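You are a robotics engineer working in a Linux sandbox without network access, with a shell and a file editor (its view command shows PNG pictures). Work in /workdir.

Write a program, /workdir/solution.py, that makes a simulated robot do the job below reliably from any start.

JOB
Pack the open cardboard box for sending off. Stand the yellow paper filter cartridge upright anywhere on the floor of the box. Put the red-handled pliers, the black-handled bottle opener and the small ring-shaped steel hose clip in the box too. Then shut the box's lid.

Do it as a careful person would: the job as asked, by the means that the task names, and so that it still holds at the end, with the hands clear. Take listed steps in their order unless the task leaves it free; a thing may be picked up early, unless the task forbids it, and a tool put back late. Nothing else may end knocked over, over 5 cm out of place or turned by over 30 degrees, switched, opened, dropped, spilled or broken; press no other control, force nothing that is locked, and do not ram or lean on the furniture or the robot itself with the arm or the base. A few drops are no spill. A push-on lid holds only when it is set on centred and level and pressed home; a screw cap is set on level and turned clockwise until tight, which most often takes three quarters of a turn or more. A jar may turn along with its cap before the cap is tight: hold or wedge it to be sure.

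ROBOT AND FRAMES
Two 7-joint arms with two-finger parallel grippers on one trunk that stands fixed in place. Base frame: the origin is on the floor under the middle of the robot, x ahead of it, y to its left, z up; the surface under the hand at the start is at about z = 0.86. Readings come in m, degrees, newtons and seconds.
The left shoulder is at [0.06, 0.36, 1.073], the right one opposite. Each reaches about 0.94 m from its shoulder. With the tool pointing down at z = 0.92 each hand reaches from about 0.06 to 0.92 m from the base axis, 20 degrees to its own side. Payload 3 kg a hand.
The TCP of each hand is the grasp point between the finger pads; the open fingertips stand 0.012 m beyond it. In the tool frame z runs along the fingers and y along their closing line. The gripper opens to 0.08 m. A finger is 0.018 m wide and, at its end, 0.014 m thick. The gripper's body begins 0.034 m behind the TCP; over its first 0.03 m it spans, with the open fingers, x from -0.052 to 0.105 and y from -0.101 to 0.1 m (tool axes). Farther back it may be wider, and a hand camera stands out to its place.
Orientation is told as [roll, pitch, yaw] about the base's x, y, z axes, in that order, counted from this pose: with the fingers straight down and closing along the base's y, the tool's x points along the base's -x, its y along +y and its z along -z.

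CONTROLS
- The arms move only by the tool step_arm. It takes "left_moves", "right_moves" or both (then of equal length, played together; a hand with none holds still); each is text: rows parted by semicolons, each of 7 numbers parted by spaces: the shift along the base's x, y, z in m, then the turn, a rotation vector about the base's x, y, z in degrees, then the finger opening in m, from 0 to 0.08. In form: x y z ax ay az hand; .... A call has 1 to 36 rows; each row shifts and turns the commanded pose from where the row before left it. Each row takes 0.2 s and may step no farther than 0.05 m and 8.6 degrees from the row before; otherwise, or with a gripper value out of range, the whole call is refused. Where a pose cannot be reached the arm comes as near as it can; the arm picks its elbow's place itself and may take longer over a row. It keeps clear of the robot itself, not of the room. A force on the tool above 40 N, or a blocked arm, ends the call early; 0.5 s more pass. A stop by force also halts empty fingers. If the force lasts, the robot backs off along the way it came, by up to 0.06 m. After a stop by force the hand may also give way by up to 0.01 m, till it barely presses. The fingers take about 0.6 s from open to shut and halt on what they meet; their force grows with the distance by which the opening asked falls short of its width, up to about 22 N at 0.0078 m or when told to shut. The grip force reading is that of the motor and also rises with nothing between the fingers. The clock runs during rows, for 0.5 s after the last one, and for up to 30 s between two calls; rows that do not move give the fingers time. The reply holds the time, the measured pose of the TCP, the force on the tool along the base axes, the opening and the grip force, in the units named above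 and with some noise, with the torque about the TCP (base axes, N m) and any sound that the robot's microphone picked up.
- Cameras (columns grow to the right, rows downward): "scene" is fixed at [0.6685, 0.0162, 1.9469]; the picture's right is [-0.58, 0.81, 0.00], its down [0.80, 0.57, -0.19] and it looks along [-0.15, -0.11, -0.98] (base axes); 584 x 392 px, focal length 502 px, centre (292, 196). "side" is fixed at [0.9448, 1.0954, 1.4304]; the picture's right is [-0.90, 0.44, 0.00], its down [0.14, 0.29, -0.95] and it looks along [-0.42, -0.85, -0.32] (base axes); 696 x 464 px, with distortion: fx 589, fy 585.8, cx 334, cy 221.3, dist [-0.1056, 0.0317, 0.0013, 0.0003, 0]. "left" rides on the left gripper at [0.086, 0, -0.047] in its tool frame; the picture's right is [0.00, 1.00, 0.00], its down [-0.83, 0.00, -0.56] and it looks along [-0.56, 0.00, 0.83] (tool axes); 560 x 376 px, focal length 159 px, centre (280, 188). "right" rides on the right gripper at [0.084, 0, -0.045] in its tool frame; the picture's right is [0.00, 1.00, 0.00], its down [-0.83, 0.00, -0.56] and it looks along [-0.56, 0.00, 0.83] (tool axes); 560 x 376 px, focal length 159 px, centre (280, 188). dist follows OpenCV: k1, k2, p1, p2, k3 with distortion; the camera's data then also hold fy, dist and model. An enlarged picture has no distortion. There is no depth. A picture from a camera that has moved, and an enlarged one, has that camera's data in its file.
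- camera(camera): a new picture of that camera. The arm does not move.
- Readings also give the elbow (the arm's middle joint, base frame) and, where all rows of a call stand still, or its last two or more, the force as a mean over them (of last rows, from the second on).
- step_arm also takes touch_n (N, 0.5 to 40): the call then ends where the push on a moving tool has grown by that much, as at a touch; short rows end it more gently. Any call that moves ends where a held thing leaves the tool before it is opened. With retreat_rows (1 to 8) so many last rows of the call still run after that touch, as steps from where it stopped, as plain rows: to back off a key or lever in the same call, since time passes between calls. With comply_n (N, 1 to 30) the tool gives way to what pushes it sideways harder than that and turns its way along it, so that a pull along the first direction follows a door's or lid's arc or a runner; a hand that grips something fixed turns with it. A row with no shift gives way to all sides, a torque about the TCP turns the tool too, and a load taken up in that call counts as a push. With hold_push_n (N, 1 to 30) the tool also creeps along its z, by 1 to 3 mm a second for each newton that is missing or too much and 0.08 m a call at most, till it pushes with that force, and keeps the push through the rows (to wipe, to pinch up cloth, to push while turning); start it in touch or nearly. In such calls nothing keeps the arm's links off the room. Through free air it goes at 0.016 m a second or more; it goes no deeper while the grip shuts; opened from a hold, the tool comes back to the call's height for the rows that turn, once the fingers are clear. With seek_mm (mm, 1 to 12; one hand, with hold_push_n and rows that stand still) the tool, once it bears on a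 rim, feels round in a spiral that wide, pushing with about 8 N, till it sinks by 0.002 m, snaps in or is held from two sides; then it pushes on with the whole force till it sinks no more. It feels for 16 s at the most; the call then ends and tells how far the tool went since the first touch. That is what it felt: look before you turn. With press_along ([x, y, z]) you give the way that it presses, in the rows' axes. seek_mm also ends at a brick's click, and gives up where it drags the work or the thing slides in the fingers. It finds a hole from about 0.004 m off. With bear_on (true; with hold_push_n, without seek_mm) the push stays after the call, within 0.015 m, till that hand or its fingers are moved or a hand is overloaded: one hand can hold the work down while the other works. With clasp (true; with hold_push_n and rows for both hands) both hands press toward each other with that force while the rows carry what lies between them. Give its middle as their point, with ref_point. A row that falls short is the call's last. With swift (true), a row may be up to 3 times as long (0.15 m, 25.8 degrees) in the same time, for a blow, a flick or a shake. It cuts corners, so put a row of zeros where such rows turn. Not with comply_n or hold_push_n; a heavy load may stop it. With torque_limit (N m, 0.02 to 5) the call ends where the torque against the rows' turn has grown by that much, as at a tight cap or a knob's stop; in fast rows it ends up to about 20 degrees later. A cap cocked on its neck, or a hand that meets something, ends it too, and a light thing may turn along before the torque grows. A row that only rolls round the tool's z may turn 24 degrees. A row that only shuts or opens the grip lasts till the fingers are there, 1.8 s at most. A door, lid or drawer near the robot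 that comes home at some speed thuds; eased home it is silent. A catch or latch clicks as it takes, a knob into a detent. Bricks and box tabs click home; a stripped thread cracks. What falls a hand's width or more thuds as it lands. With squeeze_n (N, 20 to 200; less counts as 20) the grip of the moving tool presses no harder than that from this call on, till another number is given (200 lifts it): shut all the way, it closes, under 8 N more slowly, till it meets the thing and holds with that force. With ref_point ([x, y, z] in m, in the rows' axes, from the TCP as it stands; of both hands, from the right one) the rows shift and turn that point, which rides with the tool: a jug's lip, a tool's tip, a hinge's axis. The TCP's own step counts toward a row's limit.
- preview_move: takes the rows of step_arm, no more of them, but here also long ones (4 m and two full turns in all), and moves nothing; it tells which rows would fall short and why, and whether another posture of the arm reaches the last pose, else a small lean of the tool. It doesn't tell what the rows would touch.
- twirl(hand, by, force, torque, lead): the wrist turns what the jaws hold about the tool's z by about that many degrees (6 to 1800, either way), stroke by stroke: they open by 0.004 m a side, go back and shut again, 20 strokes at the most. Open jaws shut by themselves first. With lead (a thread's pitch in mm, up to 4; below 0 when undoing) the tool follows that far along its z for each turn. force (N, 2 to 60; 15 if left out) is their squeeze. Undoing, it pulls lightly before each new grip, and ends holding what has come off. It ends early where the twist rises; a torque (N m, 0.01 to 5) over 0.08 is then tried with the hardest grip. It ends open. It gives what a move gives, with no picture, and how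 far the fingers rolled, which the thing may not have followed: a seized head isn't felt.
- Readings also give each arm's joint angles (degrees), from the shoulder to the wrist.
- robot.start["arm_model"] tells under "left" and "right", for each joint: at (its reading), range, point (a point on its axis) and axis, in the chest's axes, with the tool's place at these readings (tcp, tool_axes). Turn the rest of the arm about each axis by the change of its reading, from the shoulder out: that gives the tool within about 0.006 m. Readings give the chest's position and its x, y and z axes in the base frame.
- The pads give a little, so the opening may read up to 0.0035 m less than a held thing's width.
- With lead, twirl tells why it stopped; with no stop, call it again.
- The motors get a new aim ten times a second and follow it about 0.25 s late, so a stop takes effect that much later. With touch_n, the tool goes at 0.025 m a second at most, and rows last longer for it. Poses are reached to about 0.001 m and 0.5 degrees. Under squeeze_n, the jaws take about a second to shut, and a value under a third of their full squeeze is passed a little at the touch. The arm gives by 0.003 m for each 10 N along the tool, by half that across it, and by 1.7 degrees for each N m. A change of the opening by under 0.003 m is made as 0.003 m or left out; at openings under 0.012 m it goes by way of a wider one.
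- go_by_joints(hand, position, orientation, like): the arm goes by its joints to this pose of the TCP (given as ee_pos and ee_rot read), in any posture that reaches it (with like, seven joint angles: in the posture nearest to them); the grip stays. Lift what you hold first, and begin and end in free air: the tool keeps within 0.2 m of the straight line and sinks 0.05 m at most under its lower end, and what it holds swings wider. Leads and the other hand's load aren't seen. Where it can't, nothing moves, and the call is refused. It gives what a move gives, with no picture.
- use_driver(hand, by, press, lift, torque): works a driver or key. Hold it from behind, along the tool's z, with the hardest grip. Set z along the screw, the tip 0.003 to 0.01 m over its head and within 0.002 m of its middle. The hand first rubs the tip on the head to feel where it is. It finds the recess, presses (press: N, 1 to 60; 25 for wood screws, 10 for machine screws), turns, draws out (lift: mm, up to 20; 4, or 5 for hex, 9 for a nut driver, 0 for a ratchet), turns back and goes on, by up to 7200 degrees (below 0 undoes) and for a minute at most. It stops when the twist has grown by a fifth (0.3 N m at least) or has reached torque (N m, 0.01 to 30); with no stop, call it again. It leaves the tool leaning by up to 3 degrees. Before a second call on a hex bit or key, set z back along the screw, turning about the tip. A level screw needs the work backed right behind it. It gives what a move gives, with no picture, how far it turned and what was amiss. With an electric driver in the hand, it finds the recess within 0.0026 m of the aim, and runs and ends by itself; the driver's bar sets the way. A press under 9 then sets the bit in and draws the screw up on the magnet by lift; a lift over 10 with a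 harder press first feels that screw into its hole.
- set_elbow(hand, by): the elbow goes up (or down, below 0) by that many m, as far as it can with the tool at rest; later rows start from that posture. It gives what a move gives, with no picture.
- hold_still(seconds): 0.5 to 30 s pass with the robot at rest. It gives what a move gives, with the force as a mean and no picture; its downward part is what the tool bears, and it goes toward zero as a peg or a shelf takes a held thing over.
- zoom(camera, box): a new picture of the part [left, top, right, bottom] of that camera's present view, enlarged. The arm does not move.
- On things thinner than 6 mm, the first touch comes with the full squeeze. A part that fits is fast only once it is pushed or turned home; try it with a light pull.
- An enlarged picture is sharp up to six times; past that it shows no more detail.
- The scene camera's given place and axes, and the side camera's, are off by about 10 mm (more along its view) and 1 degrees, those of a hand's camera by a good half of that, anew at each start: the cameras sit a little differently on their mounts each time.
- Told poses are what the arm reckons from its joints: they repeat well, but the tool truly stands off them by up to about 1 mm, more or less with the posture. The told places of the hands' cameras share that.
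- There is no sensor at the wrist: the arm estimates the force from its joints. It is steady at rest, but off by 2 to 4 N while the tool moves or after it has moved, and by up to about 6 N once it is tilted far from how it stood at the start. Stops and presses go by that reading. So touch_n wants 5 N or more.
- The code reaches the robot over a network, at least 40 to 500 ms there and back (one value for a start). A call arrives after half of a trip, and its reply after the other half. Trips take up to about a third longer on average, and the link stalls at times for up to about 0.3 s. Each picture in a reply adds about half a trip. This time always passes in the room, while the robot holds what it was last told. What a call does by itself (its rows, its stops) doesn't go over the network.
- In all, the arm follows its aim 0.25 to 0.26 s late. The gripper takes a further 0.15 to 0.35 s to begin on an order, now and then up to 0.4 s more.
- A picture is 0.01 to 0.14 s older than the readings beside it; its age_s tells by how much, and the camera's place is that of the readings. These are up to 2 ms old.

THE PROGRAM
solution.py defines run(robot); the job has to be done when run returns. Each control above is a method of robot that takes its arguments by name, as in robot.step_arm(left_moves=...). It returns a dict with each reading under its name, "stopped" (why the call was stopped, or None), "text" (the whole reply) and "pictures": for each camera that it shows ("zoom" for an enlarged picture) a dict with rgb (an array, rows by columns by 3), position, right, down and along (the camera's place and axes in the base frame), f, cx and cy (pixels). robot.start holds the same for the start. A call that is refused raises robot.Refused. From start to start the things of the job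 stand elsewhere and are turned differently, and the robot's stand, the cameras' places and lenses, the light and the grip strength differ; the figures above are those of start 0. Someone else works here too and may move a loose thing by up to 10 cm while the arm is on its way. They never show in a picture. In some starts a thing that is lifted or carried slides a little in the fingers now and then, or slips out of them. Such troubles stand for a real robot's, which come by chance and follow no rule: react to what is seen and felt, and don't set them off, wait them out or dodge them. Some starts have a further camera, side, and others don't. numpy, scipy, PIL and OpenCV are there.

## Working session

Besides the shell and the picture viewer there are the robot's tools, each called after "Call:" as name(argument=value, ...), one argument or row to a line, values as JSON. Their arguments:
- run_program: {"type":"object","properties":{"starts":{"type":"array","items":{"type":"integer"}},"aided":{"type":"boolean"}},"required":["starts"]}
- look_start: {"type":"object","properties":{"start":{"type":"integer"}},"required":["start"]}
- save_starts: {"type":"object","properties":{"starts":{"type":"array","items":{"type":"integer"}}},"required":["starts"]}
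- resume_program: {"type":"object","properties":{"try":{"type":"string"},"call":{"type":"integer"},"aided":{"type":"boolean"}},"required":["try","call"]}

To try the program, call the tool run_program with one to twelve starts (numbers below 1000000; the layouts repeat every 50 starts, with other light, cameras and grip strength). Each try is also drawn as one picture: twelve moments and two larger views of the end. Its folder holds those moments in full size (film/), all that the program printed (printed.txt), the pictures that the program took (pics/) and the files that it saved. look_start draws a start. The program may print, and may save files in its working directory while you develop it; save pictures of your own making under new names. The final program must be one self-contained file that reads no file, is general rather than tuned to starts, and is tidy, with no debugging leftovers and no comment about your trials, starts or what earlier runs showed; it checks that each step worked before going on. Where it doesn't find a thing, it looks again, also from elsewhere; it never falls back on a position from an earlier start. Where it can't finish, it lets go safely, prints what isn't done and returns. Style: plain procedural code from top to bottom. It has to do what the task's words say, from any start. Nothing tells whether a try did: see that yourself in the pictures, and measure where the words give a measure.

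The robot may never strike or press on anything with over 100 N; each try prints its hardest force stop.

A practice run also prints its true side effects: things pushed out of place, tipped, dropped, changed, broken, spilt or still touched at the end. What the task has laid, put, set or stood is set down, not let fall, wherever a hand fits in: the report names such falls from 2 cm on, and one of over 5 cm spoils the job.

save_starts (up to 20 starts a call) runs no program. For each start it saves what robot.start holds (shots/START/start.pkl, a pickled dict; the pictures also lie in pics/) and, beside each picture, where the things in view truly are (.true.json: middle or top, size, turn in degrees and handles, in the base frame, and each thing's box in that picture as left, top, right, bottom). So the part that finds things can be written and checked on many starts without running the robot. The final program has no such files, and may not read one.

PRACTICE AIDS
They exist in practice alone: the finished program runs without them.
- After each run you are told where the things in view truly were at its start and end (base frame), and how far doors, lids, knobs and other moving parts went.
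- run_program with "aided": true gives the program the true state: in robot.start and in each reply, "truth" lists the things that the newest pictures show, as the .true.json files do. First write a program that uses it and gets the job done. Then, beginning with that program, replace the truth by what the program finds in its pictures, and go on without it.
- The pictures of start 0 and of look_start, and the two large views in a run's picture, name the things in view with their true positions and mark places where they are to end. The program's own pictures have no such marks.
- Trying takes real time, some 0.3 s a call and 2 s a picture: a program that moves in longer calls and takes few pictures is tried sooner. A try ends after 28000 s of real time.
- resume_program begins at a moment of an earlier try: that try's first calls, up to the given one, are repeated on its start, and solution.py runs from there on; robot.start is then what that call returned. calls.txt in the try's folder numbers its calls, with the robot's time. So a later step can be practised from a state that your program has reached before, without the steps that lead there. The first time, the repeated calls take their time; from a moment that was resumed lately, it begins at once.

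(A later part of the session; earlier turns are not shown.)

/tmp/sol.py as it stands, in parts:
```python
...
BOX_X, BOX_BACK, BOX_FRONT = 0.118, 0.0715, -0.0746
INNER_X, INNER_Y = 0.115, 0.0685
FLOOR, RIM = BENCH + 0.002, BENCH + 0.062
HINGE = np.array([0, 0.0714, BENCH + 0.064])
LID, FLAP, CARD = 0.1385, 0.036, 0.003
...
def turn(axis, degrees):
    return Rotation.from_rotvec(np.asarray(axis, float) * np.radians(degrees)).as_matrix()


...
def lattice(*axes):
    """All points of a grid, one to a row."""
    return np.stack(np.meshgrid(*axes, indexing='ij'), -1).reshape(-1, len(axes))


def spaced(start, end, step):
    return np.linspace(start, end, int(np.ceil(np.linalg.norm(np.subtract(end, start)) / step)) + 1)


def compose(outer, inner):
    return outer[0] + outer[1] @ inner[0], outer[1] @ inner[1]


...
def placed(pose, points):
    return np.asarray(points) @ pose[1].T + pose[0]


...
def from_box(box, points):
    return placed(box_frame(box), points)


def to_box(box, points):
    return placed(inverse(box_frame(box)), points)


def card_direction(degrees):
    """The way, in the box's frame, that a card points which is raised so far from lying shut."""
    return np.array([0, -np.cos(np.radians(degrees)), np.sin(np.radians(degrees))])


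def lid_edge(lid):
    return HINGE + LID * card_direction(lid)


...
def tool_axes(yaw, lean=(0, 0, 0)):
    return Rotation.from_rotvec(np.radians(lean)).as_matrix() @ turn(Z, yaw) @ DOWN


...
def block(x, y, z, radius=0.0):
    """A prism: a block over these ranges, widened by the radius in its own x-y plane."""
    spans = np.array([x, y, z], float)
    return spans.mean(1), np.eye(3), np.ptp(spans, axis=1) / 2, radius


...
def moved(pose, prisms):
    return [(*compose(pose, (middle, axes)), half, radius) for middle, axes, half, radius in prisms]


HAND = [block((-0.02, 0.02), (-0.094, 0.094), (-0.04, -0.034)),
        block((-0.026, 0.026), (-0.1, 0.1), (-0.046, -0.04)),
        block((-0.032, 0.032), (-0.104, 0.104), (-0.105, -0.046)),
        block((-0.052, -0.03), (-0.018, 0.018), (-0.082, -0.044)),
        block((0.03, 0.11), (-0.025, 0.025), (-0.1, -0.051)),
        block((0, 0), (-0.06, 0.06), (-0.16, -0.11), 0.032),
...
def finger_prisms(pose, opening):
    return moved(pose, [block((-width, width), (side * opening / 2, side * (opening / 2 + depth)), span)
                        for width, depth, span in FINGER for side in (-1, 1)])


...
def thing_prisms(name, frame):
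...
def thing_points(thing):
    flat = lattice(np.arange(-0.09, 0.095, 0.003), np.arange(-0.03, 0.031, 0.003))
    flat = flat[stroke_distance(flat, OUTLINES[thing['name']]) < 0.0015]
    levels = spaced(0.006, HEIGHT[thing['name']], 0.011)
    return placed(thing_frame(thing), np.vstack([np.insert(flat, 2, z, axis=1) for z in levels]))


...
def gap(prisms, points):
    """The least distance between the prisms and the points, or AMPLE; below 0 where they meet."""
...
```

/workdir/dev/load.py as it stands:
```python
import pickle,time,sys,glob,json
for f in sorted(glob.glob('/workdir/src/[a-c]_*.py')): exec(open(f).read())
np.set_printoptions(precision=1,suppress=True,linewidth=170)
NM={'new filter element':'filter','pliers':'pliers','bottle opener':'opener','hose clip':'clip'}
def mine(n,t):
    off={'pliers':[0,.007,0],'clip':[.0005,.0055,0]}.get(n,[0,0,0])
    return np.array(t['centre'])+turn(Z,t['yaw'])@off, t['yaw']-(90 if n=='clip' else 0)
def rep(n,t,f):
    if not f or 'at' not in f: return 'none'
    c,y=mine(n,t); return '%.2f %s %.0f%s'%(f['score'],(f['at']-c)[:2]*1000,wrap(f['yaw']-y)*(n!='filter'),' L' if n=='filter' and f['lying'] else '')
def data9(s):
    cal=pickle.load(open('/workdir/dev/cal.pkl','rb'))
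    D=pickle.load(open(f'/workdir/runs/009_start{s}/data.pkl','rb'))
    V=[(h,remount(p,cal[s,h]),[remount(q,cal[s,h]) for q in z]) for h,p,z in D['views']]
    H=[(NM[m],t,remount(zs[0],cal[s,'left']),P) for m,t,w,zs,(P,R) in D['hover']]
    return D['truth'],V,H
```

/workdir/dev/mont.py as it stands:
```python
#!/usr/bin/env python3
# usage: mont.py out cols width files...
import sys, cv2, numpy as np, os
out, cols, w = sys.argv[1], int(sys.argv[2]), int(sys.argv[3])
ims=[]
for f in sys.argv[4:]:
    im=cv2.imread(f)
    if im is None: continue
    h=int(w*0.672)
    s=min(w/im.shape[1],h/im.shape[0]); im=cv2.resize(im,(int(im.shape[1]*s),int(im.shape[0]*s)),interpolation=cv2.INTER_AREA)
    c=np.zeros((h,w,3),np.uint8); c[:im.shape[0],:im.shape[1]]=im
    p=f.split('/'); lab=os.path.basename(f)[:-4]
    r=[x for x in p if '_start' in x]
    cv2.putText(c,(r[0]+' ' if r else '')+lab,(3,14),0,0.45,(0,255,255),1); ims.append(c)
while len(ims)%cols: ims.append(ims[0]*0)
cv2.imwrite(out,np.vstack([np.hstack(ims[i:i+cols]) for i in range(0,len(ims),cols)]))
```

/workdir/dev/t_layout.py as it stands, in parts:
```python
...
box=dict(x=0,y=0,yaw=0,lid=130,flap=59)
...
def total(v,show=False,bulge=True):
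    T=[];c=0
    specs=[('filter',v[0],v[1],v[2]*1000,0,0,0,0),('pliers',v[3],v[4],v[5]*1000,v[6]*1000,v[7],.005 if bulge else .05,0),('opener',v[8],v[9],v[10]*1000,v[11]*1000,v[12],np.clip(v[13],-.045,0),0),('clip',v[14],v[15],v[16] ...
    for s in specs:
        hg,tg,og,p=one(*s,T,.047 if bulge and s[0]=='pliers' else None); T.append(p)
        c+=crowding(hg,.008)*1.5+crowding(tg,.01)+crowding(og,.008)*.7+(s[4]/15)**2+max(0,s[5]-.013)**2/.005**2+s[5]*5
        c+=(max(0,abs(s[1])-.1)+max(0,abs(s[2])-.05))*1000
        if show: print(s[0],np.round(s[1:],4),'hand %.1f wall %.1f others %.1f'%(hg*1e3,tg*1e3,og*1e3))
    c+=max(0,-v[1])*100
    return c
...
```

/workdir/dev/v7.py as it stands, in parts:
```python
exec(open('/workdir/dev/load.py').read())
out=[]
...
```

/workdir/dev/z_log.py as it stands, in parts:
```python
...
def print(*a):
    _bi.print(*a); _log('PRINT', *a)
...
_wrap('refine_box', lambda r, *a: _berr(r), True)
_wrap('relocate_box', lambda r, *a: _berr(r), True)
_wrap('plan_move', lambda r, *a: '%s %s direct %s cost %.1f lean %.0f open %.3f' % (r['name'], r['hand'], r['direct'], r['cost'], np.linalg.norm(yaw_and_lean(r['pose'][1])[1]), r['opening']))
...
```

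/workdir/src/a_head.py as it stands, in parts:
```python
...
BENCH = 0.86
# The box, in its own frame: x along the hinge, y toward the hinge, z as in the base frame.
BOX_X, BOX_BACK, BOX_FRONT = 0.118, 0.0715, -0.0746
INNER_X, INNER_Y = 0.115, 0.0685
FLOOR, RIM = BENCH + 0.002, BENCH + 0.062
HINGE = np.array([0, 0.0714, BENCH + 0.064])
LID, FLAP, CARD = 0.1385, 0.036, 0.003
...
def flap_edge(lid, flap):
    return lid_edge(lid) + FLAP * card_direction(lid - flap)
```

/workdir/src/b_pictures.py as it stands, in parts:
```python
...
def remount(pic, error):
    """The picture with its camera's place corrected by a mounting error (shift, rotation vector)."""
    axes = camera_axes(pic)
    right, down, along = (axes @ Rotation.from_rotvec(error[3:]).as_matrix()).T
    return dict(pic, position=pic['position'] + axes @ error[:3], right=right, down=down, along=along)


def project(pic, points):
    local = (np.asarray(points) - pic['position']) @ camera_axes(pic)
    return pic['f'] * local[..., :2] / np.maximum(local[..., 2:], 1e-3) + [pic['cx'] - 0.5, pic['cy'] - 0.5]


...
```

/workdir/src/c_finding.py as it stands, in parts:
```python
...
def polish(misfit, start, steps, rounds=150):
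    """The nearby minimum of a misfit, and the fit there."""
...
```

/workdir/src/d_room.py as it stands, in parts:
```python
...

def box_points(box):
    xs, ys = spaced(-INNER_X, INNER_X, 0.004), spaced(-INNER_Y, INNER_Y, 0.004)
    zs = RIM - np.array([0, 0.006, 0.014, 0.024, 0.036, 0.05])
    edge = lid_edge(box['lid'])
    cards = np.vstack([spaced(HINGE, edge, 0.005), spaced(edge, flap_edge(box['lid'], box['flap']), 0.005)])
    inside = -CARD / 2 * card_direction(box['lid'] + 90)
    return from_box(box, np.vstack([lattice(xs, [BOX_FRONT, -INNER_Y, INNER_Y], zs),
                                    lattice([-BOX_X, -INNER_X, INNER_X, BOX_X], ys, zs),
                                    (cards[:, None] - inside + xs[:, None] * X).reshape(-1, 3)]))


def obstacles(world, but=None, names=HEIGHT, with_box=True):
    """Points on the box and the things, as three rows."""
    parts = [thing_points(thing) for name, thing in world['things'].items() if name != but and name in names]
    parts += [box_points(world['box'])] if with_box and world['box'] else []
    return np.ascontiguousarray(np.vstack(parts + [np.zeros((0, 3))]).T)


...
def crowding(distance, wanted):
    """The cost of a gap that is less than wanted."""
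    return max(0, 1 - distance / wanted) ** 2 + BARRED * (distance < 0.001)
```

```bash
cd /workdir && for s in 1 2 52; do echo == $s; cut -c1-130 runs/011_start$s/log.txt; done
```

```text
== 1
[5 7s] GRIP 0.042 0.016
[7 10s]   held pliers off [  7   0 -20] yaw -1 tilt 39 op 0.0273 z 1.036
[9 12s]   held pliers off [  8   0 -21] yaw -0 tilt 42 op 0.0273 z 1.036
[11 15s]   held pliers off [-1 -1  1] yaw -0 tilt 2 op 0.0262 z 0.876
[19 22s] GRIP 0.036 0.016
[21 25s]   held pliers off [  5  -1 -19] yaw 0 tilt 41 op 0.0297 z 1.036
[23 28s]   held pliers off [  5  -1 -20] yaw -0 tilt 43 op 0.0297 z 1.036
[25 31s]   held pliers off [-4  0  0] yaw 0 tilt 2 op 0.0287 z 0.877
[33 38s] GRIP 0.03 0.016
[35 41s]   held pliers off [  3  -1 -15] yaw 0 tilt 40 op 0.0343 z 1.036
[37 44s]   held pliers off [  4  -1 -14] yaw 1 tilt 41 op 0.0343 z 1.036
[39 46s]   held pliers off [-4 -1  0] yaw -0 tilt 2 op 0.0333 z 0.876
[47 53s] GRIP 0.026 0.016
[49 56s]   held pliers off [ 0 -1  0] yaw -1 tilt 1 op 0.0371 z 1.036
[51 59s]   held pliers off [ 0 -1  0] yaw -0 tilt 1 op 0.0371 z 1.036
[53 62s]   held pliers off [ 0 -1  0] yaw -0 tilt 1 op 0.0371 z 0.878
[61 69s] GRIP 0.03 0.014
[63 71s]   held pliers off [  2   0 -13] yaw -1 tilt 35 op 0.0343 z 1.033
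[65 74s]   held pliers off [  3  -1 -14] yaw -0 tilt 38 op 0.0343 z 1.034
[67 77s]   held pliers off [-3 -1 -1] yaw 0 tilt 1 op 0.0336 z 0.874
[75 84s] GRIP 0.005 0.016
[77 86s]   held pliers off [ 0 -1  1] yaw 0 tilt 1 op 0.0479 z 1.036
[79 89s]   held pliers off [ 0 -1  1] yaw -0 tilt 1 op 0.0479 z 1.035
[81 92s]   held pliers off [-1  0  1] yaw -0 tilt 1 op 0.0479 z 0.877
== 2
[5 11s] GRIP 0.042 0.016
[7 12s] STOPPED stopped in row 4 (left hand): the held thing left the tool; the commanded pose is now the measured one
[7 12s]   held pliers off [  2   0 -59] yaw -0 tilt 1 op 0.0 z 0.935
[9 16s]   held pliers off [   1    1 -160] yaw -0 tilt 1 op 0.0 z 1.036
[11 19s]   held pliers off [ 3 -1 -8] yaw 0 tilt 2 op 0.0 z 0.883
[19 28s] GRIP 0.036 0.016
[21 30s] STOPPED stopped in row 5 (left hand): the held thing left the tool; the commanded pose is now the measured one
[21 30s]   held pliers off [ 14  -6 -86] yaw -2 tilt 1 op 0.0 z 0.962
[23 34s]   held pliers off [  14   -6 -160] yaw -2 tilt 1 op 0.0 z 1.036
[25 37s] STOPPED stopped in row 11 (left hand): the force on the tool passed its limit at 40 N (the readings are from after the st
[25 37s]   held pliers off [ 13  -6 -11] yaw -1 tilt 1 op 0.0 z 0.887
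[33 46s] GRIP 0.03 0.016
[35 49s]   held pliers off [  6   1 -17] yaw -4 tilt 53 op 0.0343 z 1.036
[37 52s]   held pliers off [  7   1 -17] yaw -4 tilt 52 op 0.0341 z 1.035
[39 56s]   held pliers off [-4  0  2] yaw -1 tilt 3 op 0.0328 z 0.877
[47 64s] GRIP 0.026 0.016
[49 67s]   held pliers off [ 0  0 -4] yaw -0 tilt 12 op 0.0373 z 1.036
[51 70s]   held pliers off [ 0  0 -4] yaw 0 tilt 13 op 0.0373 z 1.036
[53 74s]   held pliers off [ 0 -1 -1] yaw 1 tilt 1 op 0.0373 z 0.877
[61 83s] GRIP 0.03 0.014
[63 86s]   held pliers off [  6  -1 -17] yaw 0 tilt 52 op 0.0345 z 1.035
[65 90s]   held pliers off [  1  -1 -18] yaw 0 tilt 49 op 0.0296 z 1.033
[67 93s]   held pliers off [-11  -1   3] yaw 0 tilt 4 op 0.0286 z 0.875
[75 104s] GRIP 0.005 0.016
[77 106s]   held pliers off [0 0 0] yaw -1 tilt 1 op 0.0481 z 1.036
[79 110s]   held pliers off [0 0 0] yaw 0 tilt 1 op 0.0481 z 1.036
[81 113s]   held pliers off [0 0 0] yaw 0 tilt 1 op 0.0481 z 0.876
== 52
[5 9s] GRIP 0.042 0.016
[7 12s]   held pliers off [ 10  -1 -27] yaw 0 tilt 53 op 0.0262 z 1.035
[9 14s]   held pliers off [ 11  -1 -28] yaw -0 tilt 53 op 0.026 z 1.036
[11 17s]   held pliers off [-5  0  1] yaw -0 tilt 2 op 0.023 z 0.876
[19 23s] GRIP 0.036 0.016
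[21 26s]   held pliers off [  7   0 -19] yaw 0 tilt 46 op 0.031 z 1.036
[23 29s]   held pliers off [  7  -1 -19] yaw 0 tilt 45 op 0.031 z 1.036
[25 32s]   held pliers off [-2 -2  1] yaw 1 tilt 2 op 0.0298 z 0.877
[33 38s] GRIP 0.03 0.016
[35 41s]   held pliers off [  4   0 -16] yaw -1 tilt 45 op 0.0338 z 1.036
[37 44s]   held pliers off [  4   0 -16] yaw -1 tilt 45 op 0.0338 z 1.035
[39 46s]   held pliers off [-4 -1  1] yaw 1 tilt 3 op 0.0329 z 0.877
[47 53s] GRIP 0.026 0.016
[49 56s]   held pliers off [ 0 -1 -5] yaw 0 tilt 18 op 0.0372 z 1.036
[51 58s]   held pliers off [ 0  0 -6] yaw 0 tilt 21 op 0.0372 z 1.036
[53 61s]   held pliers off [-1  0 -1] yaw 0 tilt 1 op 0.0372 z 0.876
[61 68s] GRIP 0.03 0.014
[63 70s]   held pliers off [  4  -1 -14] yaw 0 tilt 36 op 0.0353 z 1.034
[65 72s]   held pliers off [  3  -1 -14] yaw 1 tilt 37 op 0.0352 z 1.034
[67 75s]   held pliers off [-1  0 -1] yaw -0 tilt 1 op 0.0346 z 0.875
[75 82s] GRIP 0.005 0.016
[77 84s]   held pliers off [ 1 -1  0] yaw 0 tilt 1 op 0.0481 z 1.036
[79 87s]   held pliers off [ 0 -1  0] yaw 1 tilt 1 op 0.0483 z 1.036
[81 90s]   held pliers off [ 1 -1  0] yaw 0 tilt 1 op 0.0483 z 0.877
```

```bash
cd /workdir && ls runs/010_start2/pics | tr '\n' ' ' | cut -c1-1500; python3 dev/mont.py dev/m.png 2 800 runs/010_start2/pics/{049,052,080,164}_zoom.png 2>&1 | tail -1
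```

```text
000_left.json 000_left.png 000_right.json 000_right.png 000_scene.json 000_scene.png 000_side.json 000_side.png 006_left.json 006_left.png 007_zoom.json 007_zoom.png 008_zoom.json 008_zoom.png 009_zoom.json 009_zoom.png 010_zoom.json 010_zoom.png 014_left.json 014_left.png 015_zoom.json 015_zoom.png 016_zoom.json 016_zoom.png 017_zoom.json 017_zoom.png 018_zoom.json 018_zoom.png 022_left.json 022_left.png 023_zoom.json 023_zoom.png 024_zoom.json 024_zoom.png 025_zoom.json 025_zoom.png 026_zoom.json 026_zoom.png 033_right.json 033_right.png 034_zoom.json 034_zoom.png 035_zoom.json 035_zoom.png 036_zoom.json 036_zoom.png 037_zoom.json 037_zoom.png 041_right.json 041_right.png 042_zoom.json 042_zoom.png 043_zoom.json 043_zoom.png 044_zoom.json 044_zoom.png 045_zoom.json 045_zoom.png 049_right.json 049_right.png 050_zoom.json 050_zoom.png 051_zoom.json 051_zoom.png 052_zoom.json 052_zoom.png 053_zoom.json 053_zoom.png 057_zoom.json 057_zoom.png 061_zoom.json 061_zoom.png 065_zoom.json 065_zoom.png 072_zoom.json 072_zoom.png 088_right.json 088_right.png 097_zoom.json 097_zoom.png 101_zoom.json 101_zoom.png 113_right.json 113_right.png 122_zoom.json 122_zoom.png 128_left.json 128_left.png 129_zoom.json 129_zoom.png 130_zoom.json 130_zoom.png 131_zoom.json 131_zoom.png 132_zoom.json 132_zoom.png 136_left.json 136_left.png 137_zoom.json 137_zoom.png 138_zoom.json 138_zoom.png 139_zoom.json 139_zoom.png 140_zoom.json 140_zoom.png 143_zoom.json 143_zoom.png 149_zoom.json 149_zoom.png 1
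[ WARN:0@0.028] global loadsave.cpp:275 findDecoder imread_('runs/010_start2/pics/164_zoom.png'): can't open/read file: check file path/integrity
```

```bash
cd /workdir && ls runs/010_start2/pics/*.png | tail -14 | xargs -n1 basename | tr '\n' ' '; sed -n '50,62p' runs/010_start2/calls.txt | cut -c1-150; python3 dev/mont.py dev/m.png 2 760 runs/010_start2/pics/{057,061,097}_zoom.png $(ls runs/010_start2/pics/*zoom.png | tail -5 | head -1)
```

```text
138_zoom.png 139_zoom.png 140_zoom.png 143_zoom.png 149_zoom.png 160_right.png 169_zoom.png 173_zoom.png 184_right.png 193_zoom.png 196_zoom.png 200_zoom.png 212_zoom.png 215_zoom.png 50 79.7 s preview_move
51 84.3 s step_arm
52 84.7 s zoom
53 91.5 s preview_move
54 96.0 s step_arm
55 96.3 s zoom
56 96.9 s preview_move
57 103.0 s step_arm
58 103.3 s preview_move
59 107.6 s step_arm
60 107.9 s zoom
61 108.6 s preview_move
62 112.8 s step_arm
```

View /workdir/dev/m.png

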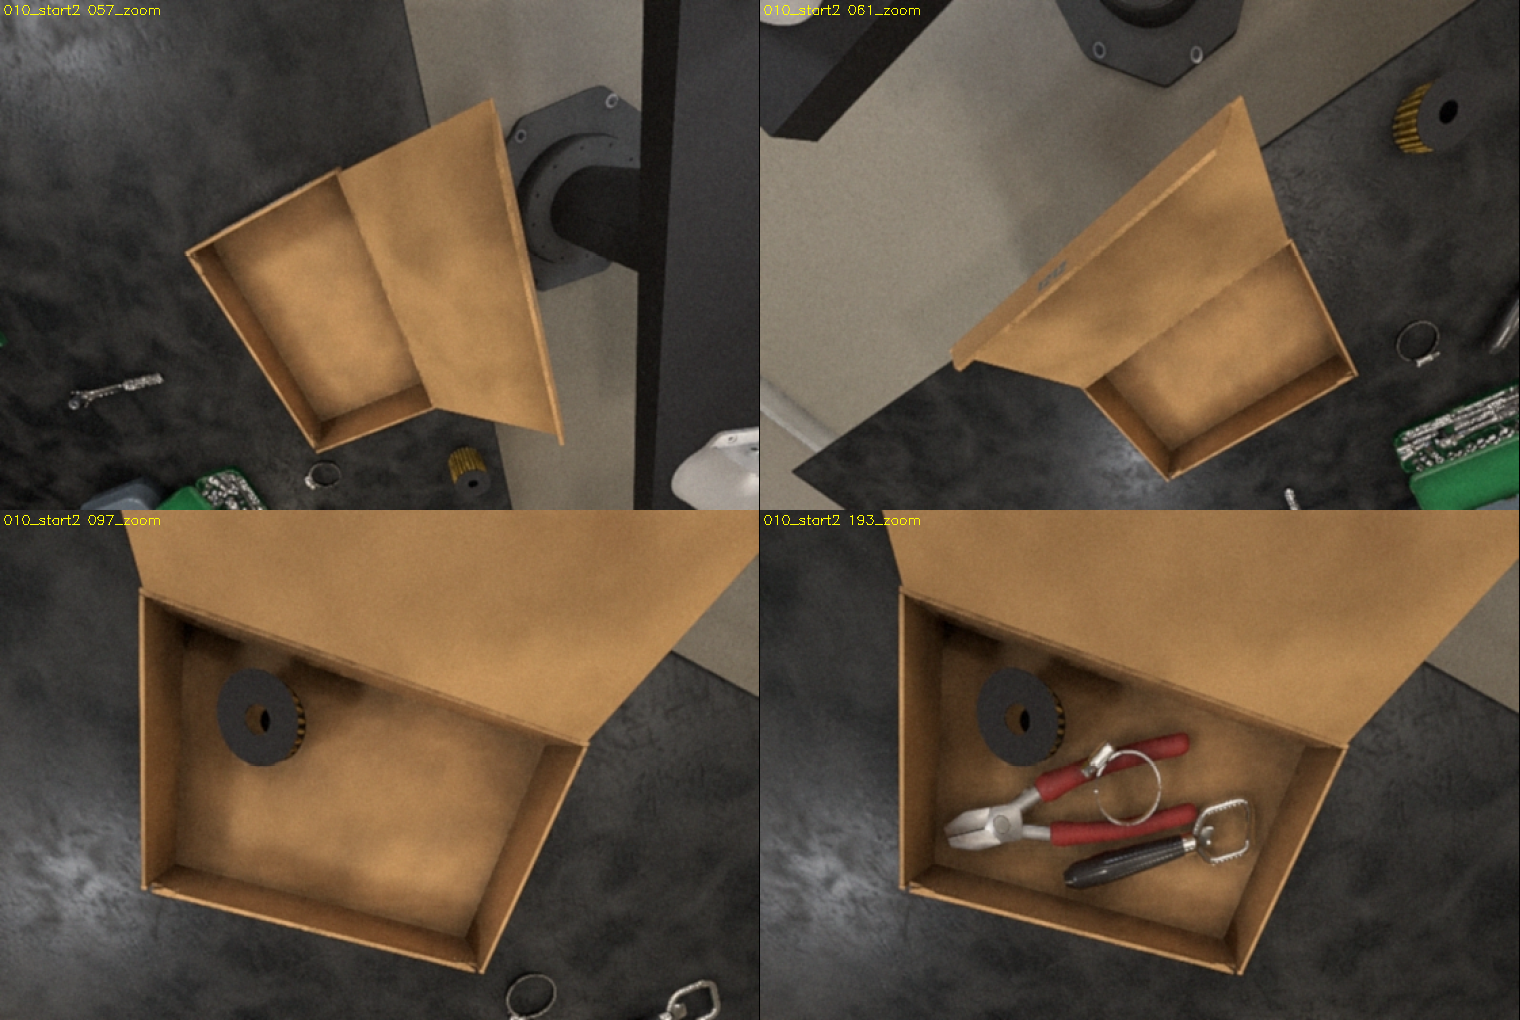

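```bash
cd /workdir && cat >> dev/load.py <<'E'
def recs(run):
    """records of a try with rgb attached to the pictures"""
    D=pickle.load(open(f'/workdir/runs/{run}/rec.pkl','rb'))
    files=[f for f in sorted(glob.glob(f'/workdir/runs/{run}/pics/*.png'),key=lambda f:int(f.split('/')[-1].split('_')[0])) if '/000_' not in f]
    looks=[r for r in D['rec'] if r['fn']=='look']
    assert len(files)==len(looks),(len(files),len(looks))
    F={r['call']:f for r,f in zip(looks,files)}
    def fill(x):
        if isinstance(x,dict) and 'call' in x and 'along' in x: return dict(x,rgb=cv2.imread(F[x['call']])[...,::-1].copy(),file=F[x['call']])
        if isinstance(x,list): return [fill(y) for y in x]
        return x
    D['fill']=fill
    return D
def tbox(T):
    f=T['cardboard box floor']; return dict(x=f['top'][0],y=f['top'][1],yaw=f['yaw'],lid=T['cardboard box lid']['now'],flap=T['cardboard box tuck flap']['now'])
E
cat > dev/v8.py <<'E'
exec(open('/workdir/dev/load.py').read())
D=recs('010_start2'); r=[r for r in D['rec'] if r['fn']=='relocate_box'][0]
pic=D['fill'](r['args'][0])[0]; box=tbox(r['truth']); print(to_box(box,pic['position'])*1000,pic['rgb'].shape,pic['f'])
out=[]
for z,y0 in ((.918,-.09),(.862,-.09),(.922,.05)):
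    c=.00018; xs=np.arange(-.13,.13,c); ys=np.arange(y0+.04,y0,-c)
    w=from_box(box,lattice(ys,xs,[z])[:,[1,0,2]])
    im=cv2.remap(pic['rgb'],project(pic,w).reshape(len(ys),len(xs),2).astype(np.float32),None,cv2.INTER_CUBIC)[...,::-1].copy()
    for y in np.arange(y0,y0+.04,.005):
        v=int((ys[0]-y)/c); cv2.line(im,(690,v),(720,v),(0,255,255),1); cv2.putText(im,'%.0f'%(y*1e3),(725,v+4),0,.4,(0,255,255))
    out.append(im)
cv2.imwrite('/workdir/dev/m.png',np.vstack(out))
E
python3 dev/v8.py
```

```text
[  -6.7   42.3 1211.2] (376, 560, 3) 327.7
```

View /workdir/dev/m.png

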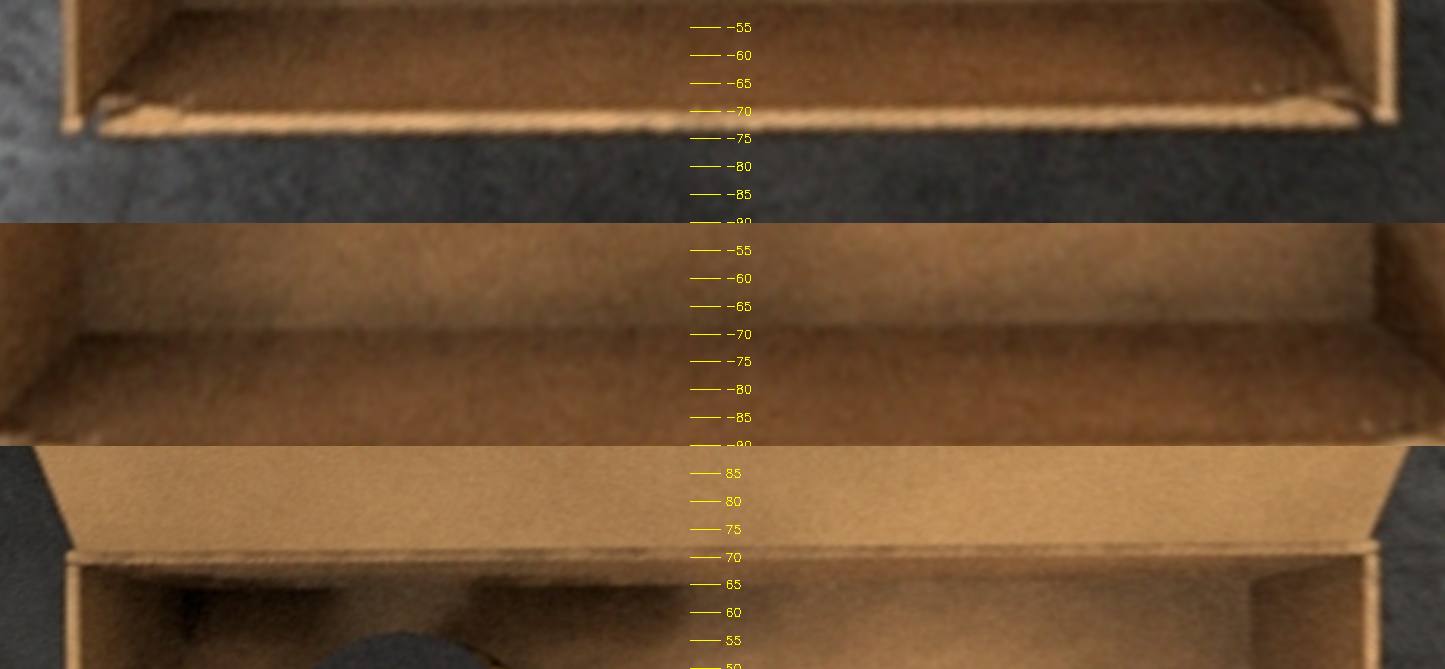

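```bash
cd /workdir && cat > dev/t_pl.py <<'E'
import glob,time,sys
for f in sorted(glob.glob('/workdir/src/[a-d]_*.py')): exec(open(f).read())
np.set_printoptions(precision=4,suppress=True,linewidth=170)
def pts(lid):
    xs, ys = spaced(-INNER_X, INNER_X, 0.002), spaced(-.07, INNER_Y, 0.002)
    d=np.array([0,.003,.006,.01,.014,.024,.036,.05])
    cards=spaced(HINGE,lid_edge(lid),.002)[:25]+CARD/2*card_direction(lid-90)
    F=lattice(xs,[-.07,-.0733],.918-d); B=np.vstack([lattice(xs,[INNER_Y],RIM-d),(cards[:,None]+xs[:,None]*X).reshape(-1,3)]); S=lattice([-BOX_X,-INNER_X,INNER_X,BOX_X],ys,RIM-d)
    return [np.ascontiguousarray(p.T) for p in (F,B,S)]
def gaps(v,lift,P,gx=.005,op=.055):
    x,y,yaw,roll=v
    frame=(np.array([x,y,FLOOR+lift]),turn(Z,yaw*1e3))
    pose=(placed(frame,[gx,0,.016]),frame[1]@turn(X,roll*1e3)@tool_axes(0))
    H=moved(pose,HAND); Fg=finger_prisms(pose,op); T=thing_prisms('pliers',(np.array([x,y,FLOOR]),frame[1]))
    return np.array([gap(Fg,P[0]),gap(H,P[0]),gap(H+Fg,P[1]),gap(H+Fg,P[2]),gap(T,np.hstack(P))*.7])
for lid in (130,160):
  P=pts(lid)
  for lift in (.016,.019,.022,.025):
    best=max([polish(lambda v:-np.log(np.exp(-gaps(v,lift,P)/.0007).sum())*-.0007,[0,y,a,r],[.004,.003,.004,.003],300) for y,a,r in ((-.012,-.028,.002),(-.005,-.015,.006))],key=lambda r:r[1])
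    print(lid,lift,best[0]*1e3,gaps(best[0],lift,P)*1e3)
E
python3 dev/t_pl.py
```

```text
130 0.016 [  0.2189 -11.3821 -32.0063   5.1918] [ 3.0764  2.6964  2.7761 23.0762  3.3521]
130 0.019 [ -0.8319  -9.4759 -31.7036   5.9923] [ 4.7186  4.3589  4.4438 24.8115  4.9282]
130 0.022 [ -2.7035  -7.691  -30.7176   6.8223] [ 6.2597  6.0112  6.0887 26.4225  6.9828]
130 0.025 [-12.7312  -5.0406   0.0285   9.4021] [ 8.1342  8.0486  8.216  27.232  10.6811]
160 0.016 [  1.7894  -8.9132 -30.8156   3.2546] [ 5.9466  5.3059  5.2196 24.7902  6.0413]
160 0.019 [ 5.1213 -6.2931 -0.034   4.7505] [ 8.2407  7.5222  7.7874 28.1668 13.5664]
160 0.022 [-2.6683 -3.7732 -0.0001  4.9964] [10.9074 10.0131 10.2099 27.629  17.7322]
160 0.025 [-4.9408 -1.6742  0.0154  5.2545] [13.1639 12.503  12.7119 29.9401 16.1376]
```

```bash
cd /workdir && python3 dev/mont.py dev/m.png 2 700 runs/010_start2/pics/{088,113,160,184}_right.png
```

```text
(no output)
```

View /workdir/dev/m.png

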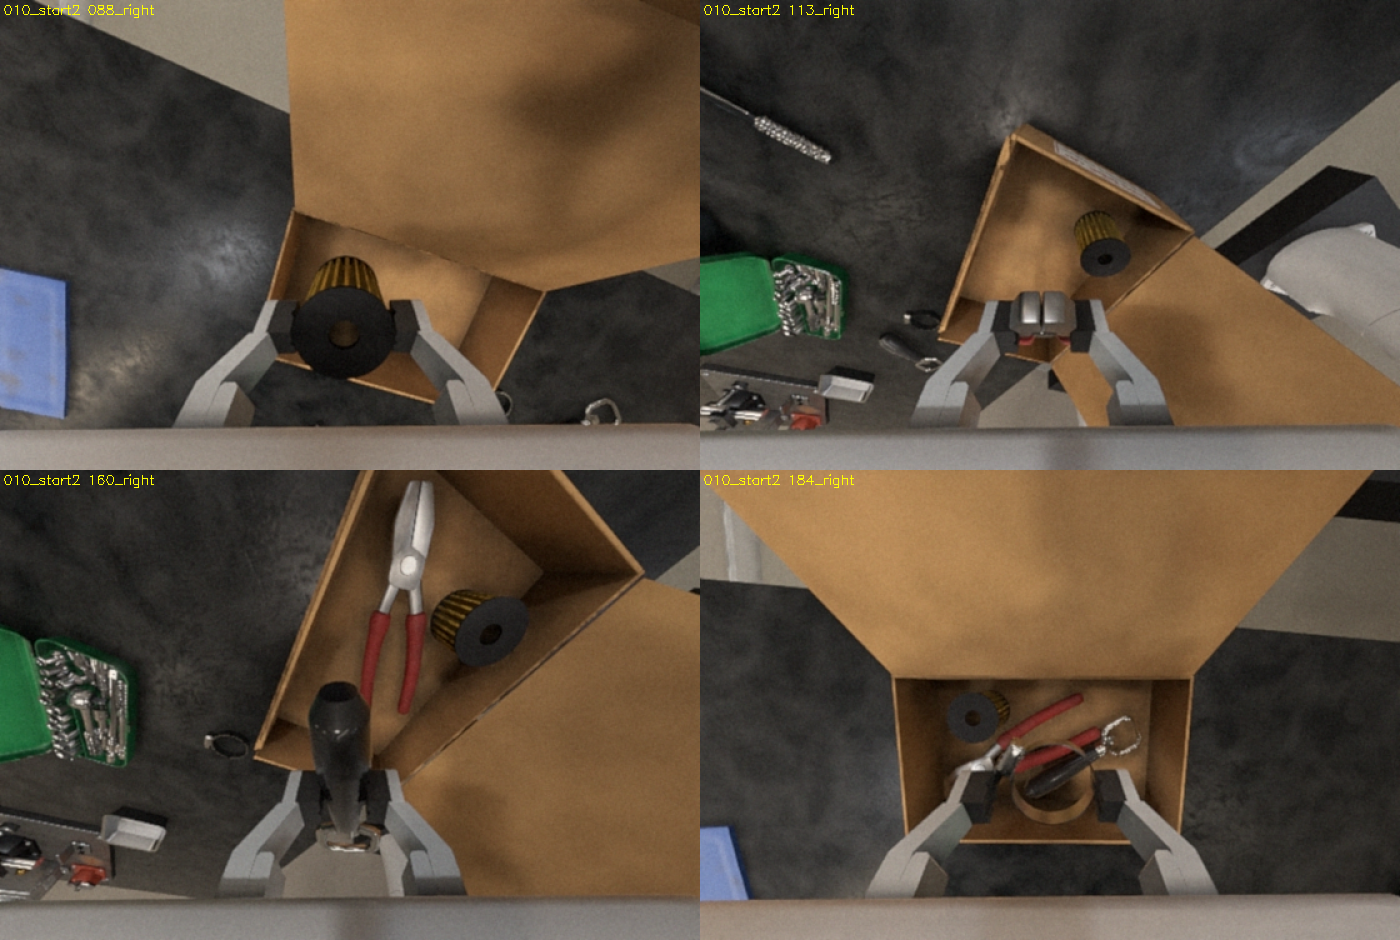

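```bash
cd /workdir && python3 - <<'E'
import re
p='src/a_head.py'; s=open(p).read()
s=s.replace("""BOX_X, BOX_BACK, BOX_FRONT = 0.118, 0.0715, -0.0746
INNER_X, INNER_Y = 0.115, 0.0685
FLOOR, RIM = BENCH + 0.002, BENCH + 0.062
""","""BOX_X, BOX_BACK, BOX_FRONT = 0.118, 0.0715, -0.074
INNER_X, INNER_Y, INNER_FRONT = 0.115, 0.0685, -0.07
FLOOR, FRONT_RIM, RIM = BENCH + 0.002, BENCH + 0.058, BENCH + 0.062
""")
open(p,'w').write(s)
p='src/d_room.py'; s=open(p).read()
old=s[s.index("def box_points"):s.index("def obstacles")]
new='''def box_points(box):
    xs, ys = spaced(-INNER_X, INNER_X, 0.003), spaced(INNER_FRONT, INNER_Y, 0.004)
    depths = np.array([0, 0.006, 0.014, 0.024, 0.036, 0.05])
    edge = lid_edge(box['lid'])
    lid = HINGE + np.append(np.arange(0, 0.03, 0.002), spaced(0.03, LID, 0.008))[:, None] * card_direction(box['lid'])
    cards = np.vstack([lid, spaced(edge, flap_edge(box['lid'], box['flap']), 0.006)]) + CARD / 2 * card_direction(box['lid'] - 90)
    return from_box(box, np.vstack([lattice(xs, [BOX_FRONT, INNER_FRONT], FRONT_RIM - depths),
                                    lattice(xs, [INNER_Y], RIM - depths),
                                    lattice([-BOX_X, -INNER_X, INNER_X, BOX_X], ys, RIM - depths),
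                                    (cards[:, None] + xs[:, None] * X).reshape(-1, 3)]))


'''
s=s.replace(old,new)
open(p,'w').write(s)
p='dev/t_layout.py'; s=open(p).read()
s=s.replace(".047 if bulge",".049 if bulge").replace("max(0,s[5]-.013)**2/.005**2","max(0,s[5]-.016)**2/.003**2").replace("crowding(og,.008)*.7","(crowding(og,.008) if s[0]!='clip' else 0)*.7")
s=s.replace("inits={","inits={'H':[.064,.04,.09, 0.0,-.010,-.032,.006,.018, -.055,-.035,-.02,.0,.015,-.01, .0,.01,.09,.016],\n 'I':[.064,.04,.09, 0.0,-.010,-.032,.006,.018, -.055,-.035,.16,.0,.015,-.013, .0,.01,.09,.016],\n 'J':[.064,.04,.09, 0.005,-.008,.212,-.006,.018, .058,-.035,.2,.0,.015,-.013, .0,.01,.09,.016],\n 'K':[.064,.04,.09, 0.0,-.008,.150,-.006,.018, -.058,-.035,.16,.0,.015,-.013, .0,.01,.09,.016],\n")
open(p,'w').write(s)
E
(python3 dev/t_layout.py H K > /tmp/l1.txt & python3 dev/t_layout.py I > /tmp/l2.txt; wait; cat /tmp/l1.txt /tmp/l2.txt)
```

```text
H 74.15 49
filter [ 0.057  0.013 89.882  0.     0.     0.     0.   ] hand 8.1 wall 30.0 others 30.0
pliers [ -0.004  -0.011 -28.983   5.646   0.017   0.005   0.   ] hand 2.9 wall 9.0 others 14.8
opener [-0.024 -0.022  0.767  3.212  0.016 -0.016  0.   ] hand 6.2 wall 19.6 others -7.0
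clip [-0.047  0.014 90.158  0.     0.017  0.     0.   ] hand 3.8 wall 29.8 others -6.0
K 4.19 53
filter [ 0.06   0.032 90.022  0.     0.     0.     0.   ] hand 5.3 wall 14.2 others 30.0
pliers [  0.018  -0.013 162.221  -7.066   0.017   0.005   0.   ] hand 1.9 wall 5.9 others 5.0
opener [ -0.043  -0.033 158.428   3.793   0.018   0.      0.   ] hand 1.0 wall 3.9 others 5.9
clip [-0.004 -0.016 65.036  0.     0.017  0.     0.   ] hand 3.9 wall 29.4 others -6.0
I 155.08 54
filter [ 0.059  0.006 61.947  0.     0.     0.     0.   ] hand 7.5 wall 30.0 others 30.0
pliers [  0.003  -0.008 -31.838   5.79    0.017   0.005   0.   ] hand 2.4 wall 8.6 others 7.1
opener [ -0.042  -0.035 160.97   -0.235   0.016  -0.028   0.   ] hand -3.0 wall 5.0 others 3.7
clip [ 0.002 -0.011 61.295  0.     0.017  0.     0.   ] hand 3.9 wall 30.0 others -6.0
```

```bash
cd /workdir && cat > dev/t_layout2.py <<'E'
import glob,time,sys
for f in sorted(glob.glob('/workdir/src/[a-d]_*.py')): exec(open(f).read())
np.set_printoptions(precision=1,suppress=True,linewidth=170)
box=dict(x=0,y=0,yaw=0,lid=130,flap=59)
BP=box_points(box); BP=np.ascontiguousarray(BP[BP[:,2]<0.97].T)
def one(name,x,y,yaw,roll,lift,gx,gz,op,things):
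    frame=(np.array([x,y,FLOOR+lift]),turn(Z,yaw)@turn(X,roll)); pose=compose(frame,(np.array([gx,0,gz]),tool_axes(0)))
    H=finger_prisms(pose,op)+moved(pose,HAND); flat=(np.array([x,y,FLOOR]),turn(Z,yaw)); O=thing_prisms(name,flat)
    g=[gap(H,BP),gap(O,BP)*.6]
    for k,t in enumerate(things): g+=[gap(finger_prisms(pose,op),t)*(1 if k==0 else 1.3),gap(O,t)*.7 if k==0 else gap([block((-0.06, 0.012), (0, 0), (0,.023), 0.01)] and moved(flat,[block((-0.06, 0.012), (0, 0), (0,.023), 0.01)]),t)+.002]
    return g,np.ascontiguousarray(thing_points(dict(name=name,at=flat[0],yaw=yaw,lying=False)).T)
def total(v,show=False):
    T=[];G=[]
    for s in [('filter',v[0],v[1],v[10]*1e3,0,0,0,.044,.05),('pliers',v[2],v[3],v[4]*1e3,v[5]*1e3,LP,.005,.016,.055),('opener',v[6],v[7],v[8]*1e3,v[9]*1e3,LO,-.013,.017,.027)]:
        g,p=one(*s,T); T.append(p); G+=g
        if show: print(s[0],np.array(s[1:3])*1e3,np.array(s[3:5]),np.array(g)*1e3)
    return .0015*np.log(np.exp(-np.array(G)/.0015).sum())
LP,LO=map(float,sys.argv[1:3])
for oy in (-.014,.166):
    m=np.array([.062,.038,.004,-.010,-.031,.006,-.037 if oy<0 else -.045,-.028,oy,0,.09]); sig=np.full(11,.003); rs=np.random.RandomState(1)
    for it in range(60):
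        V=m+sig*rs.randn(30,11); c=np.array([total(v) for v in V]); E=V[np.argsort(c)[:8]]
        sig=.8*sig+.2*np.sqrt(((E-m)**2).mean(0))*1.05; m=E.mean(0)
    print(LP,LO,-total(m,True)*1e3)
E
(python3 dev/t_layout2.py .018 .016 > /tmp/l1.txt & python3 dev/t_layout2.py .0195 .018 > /tmp/l2.txt; wait; cat /tmp/l1.txt /tmp/l2.txt)
```

```text
filter [63.9 18.1] [84.4  0. ] [ 4. 17.]
pliers [ 1.3 -5.9] [-32.4   6. ] [ 2.9  4.1  4.7 12.1]
opener [-41.6 -27.6] [-18.1   2.8] [ 3.9  2.9 30.  21.   7.5  3.6]
0.018 0.016 0.6589908543970875
filter [64.1  6.7] [88.8  0. ] [ 4.  17.3]
pliers [ 3.9 -6.4] [-32.8   5.9] [3.  4.1 5.1 5.5]
opener [-45.8 -20.4] [146.3   0.6] [ 4.3  3.2 30.  21.   6.1  3.5]
0.018 0.016 0.7339745223356722
filter [63.9 15.8] [82.9  0. ] [ 4.  17.5]
pliers [ 3.7 -4.4] [-27.8   7.2] [3.  6.  5.8 7.5]
opener [-40.9 -27.5] [-17.7   2.3] [ 4.2  3.2 30.  21.   9.9  4.2]
0.0195 0.018 1.052570650211024
filter [63.5 27.9] [94.3  0. ] [ 4.  11.2]
pliers [ 1.6 -6.2] [-28.3   6.7] [ 3.8  6.8  5.8 14.6]
opener [-40.8 -29.6] [157.2   4. ] [ 1.5  3.7 30.  21.   6.5  4.5]
0.0195 0.018 0.5234347635741278
```

```bash
cd /workdir && grep -h -A2 PREVIEW runs/010_start*/log.txt | sed 's/^\[[0-9]* [0-9]*s\] //' | grep -v -E "^(--|on_bench|  held|plan_move|in_box|relo|refine|PRINT|lower|STOP|mount|find|push|END)" | cut -c1-330 | sort | uniq -c | sort -rn | head -8; grep -rh "fall short" runs/00*/printed.txt | head -3 | cut -c1-600
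```

```text
    112 PREVIEW every row is in reach
dict_keys(['stopped', 'text', 'left hand would fall short', 'truth', 'pictures'])
left hand would fall short: row 1, 2, 3 (row 1: the arm would meet the other arm; short by 0.322 m and 0.0 degrees; no clear posture reaches the last pose from here)
dict_keys(['stopped', 'text', 'left hand would fall short', 'truth', 'pictures'])
```

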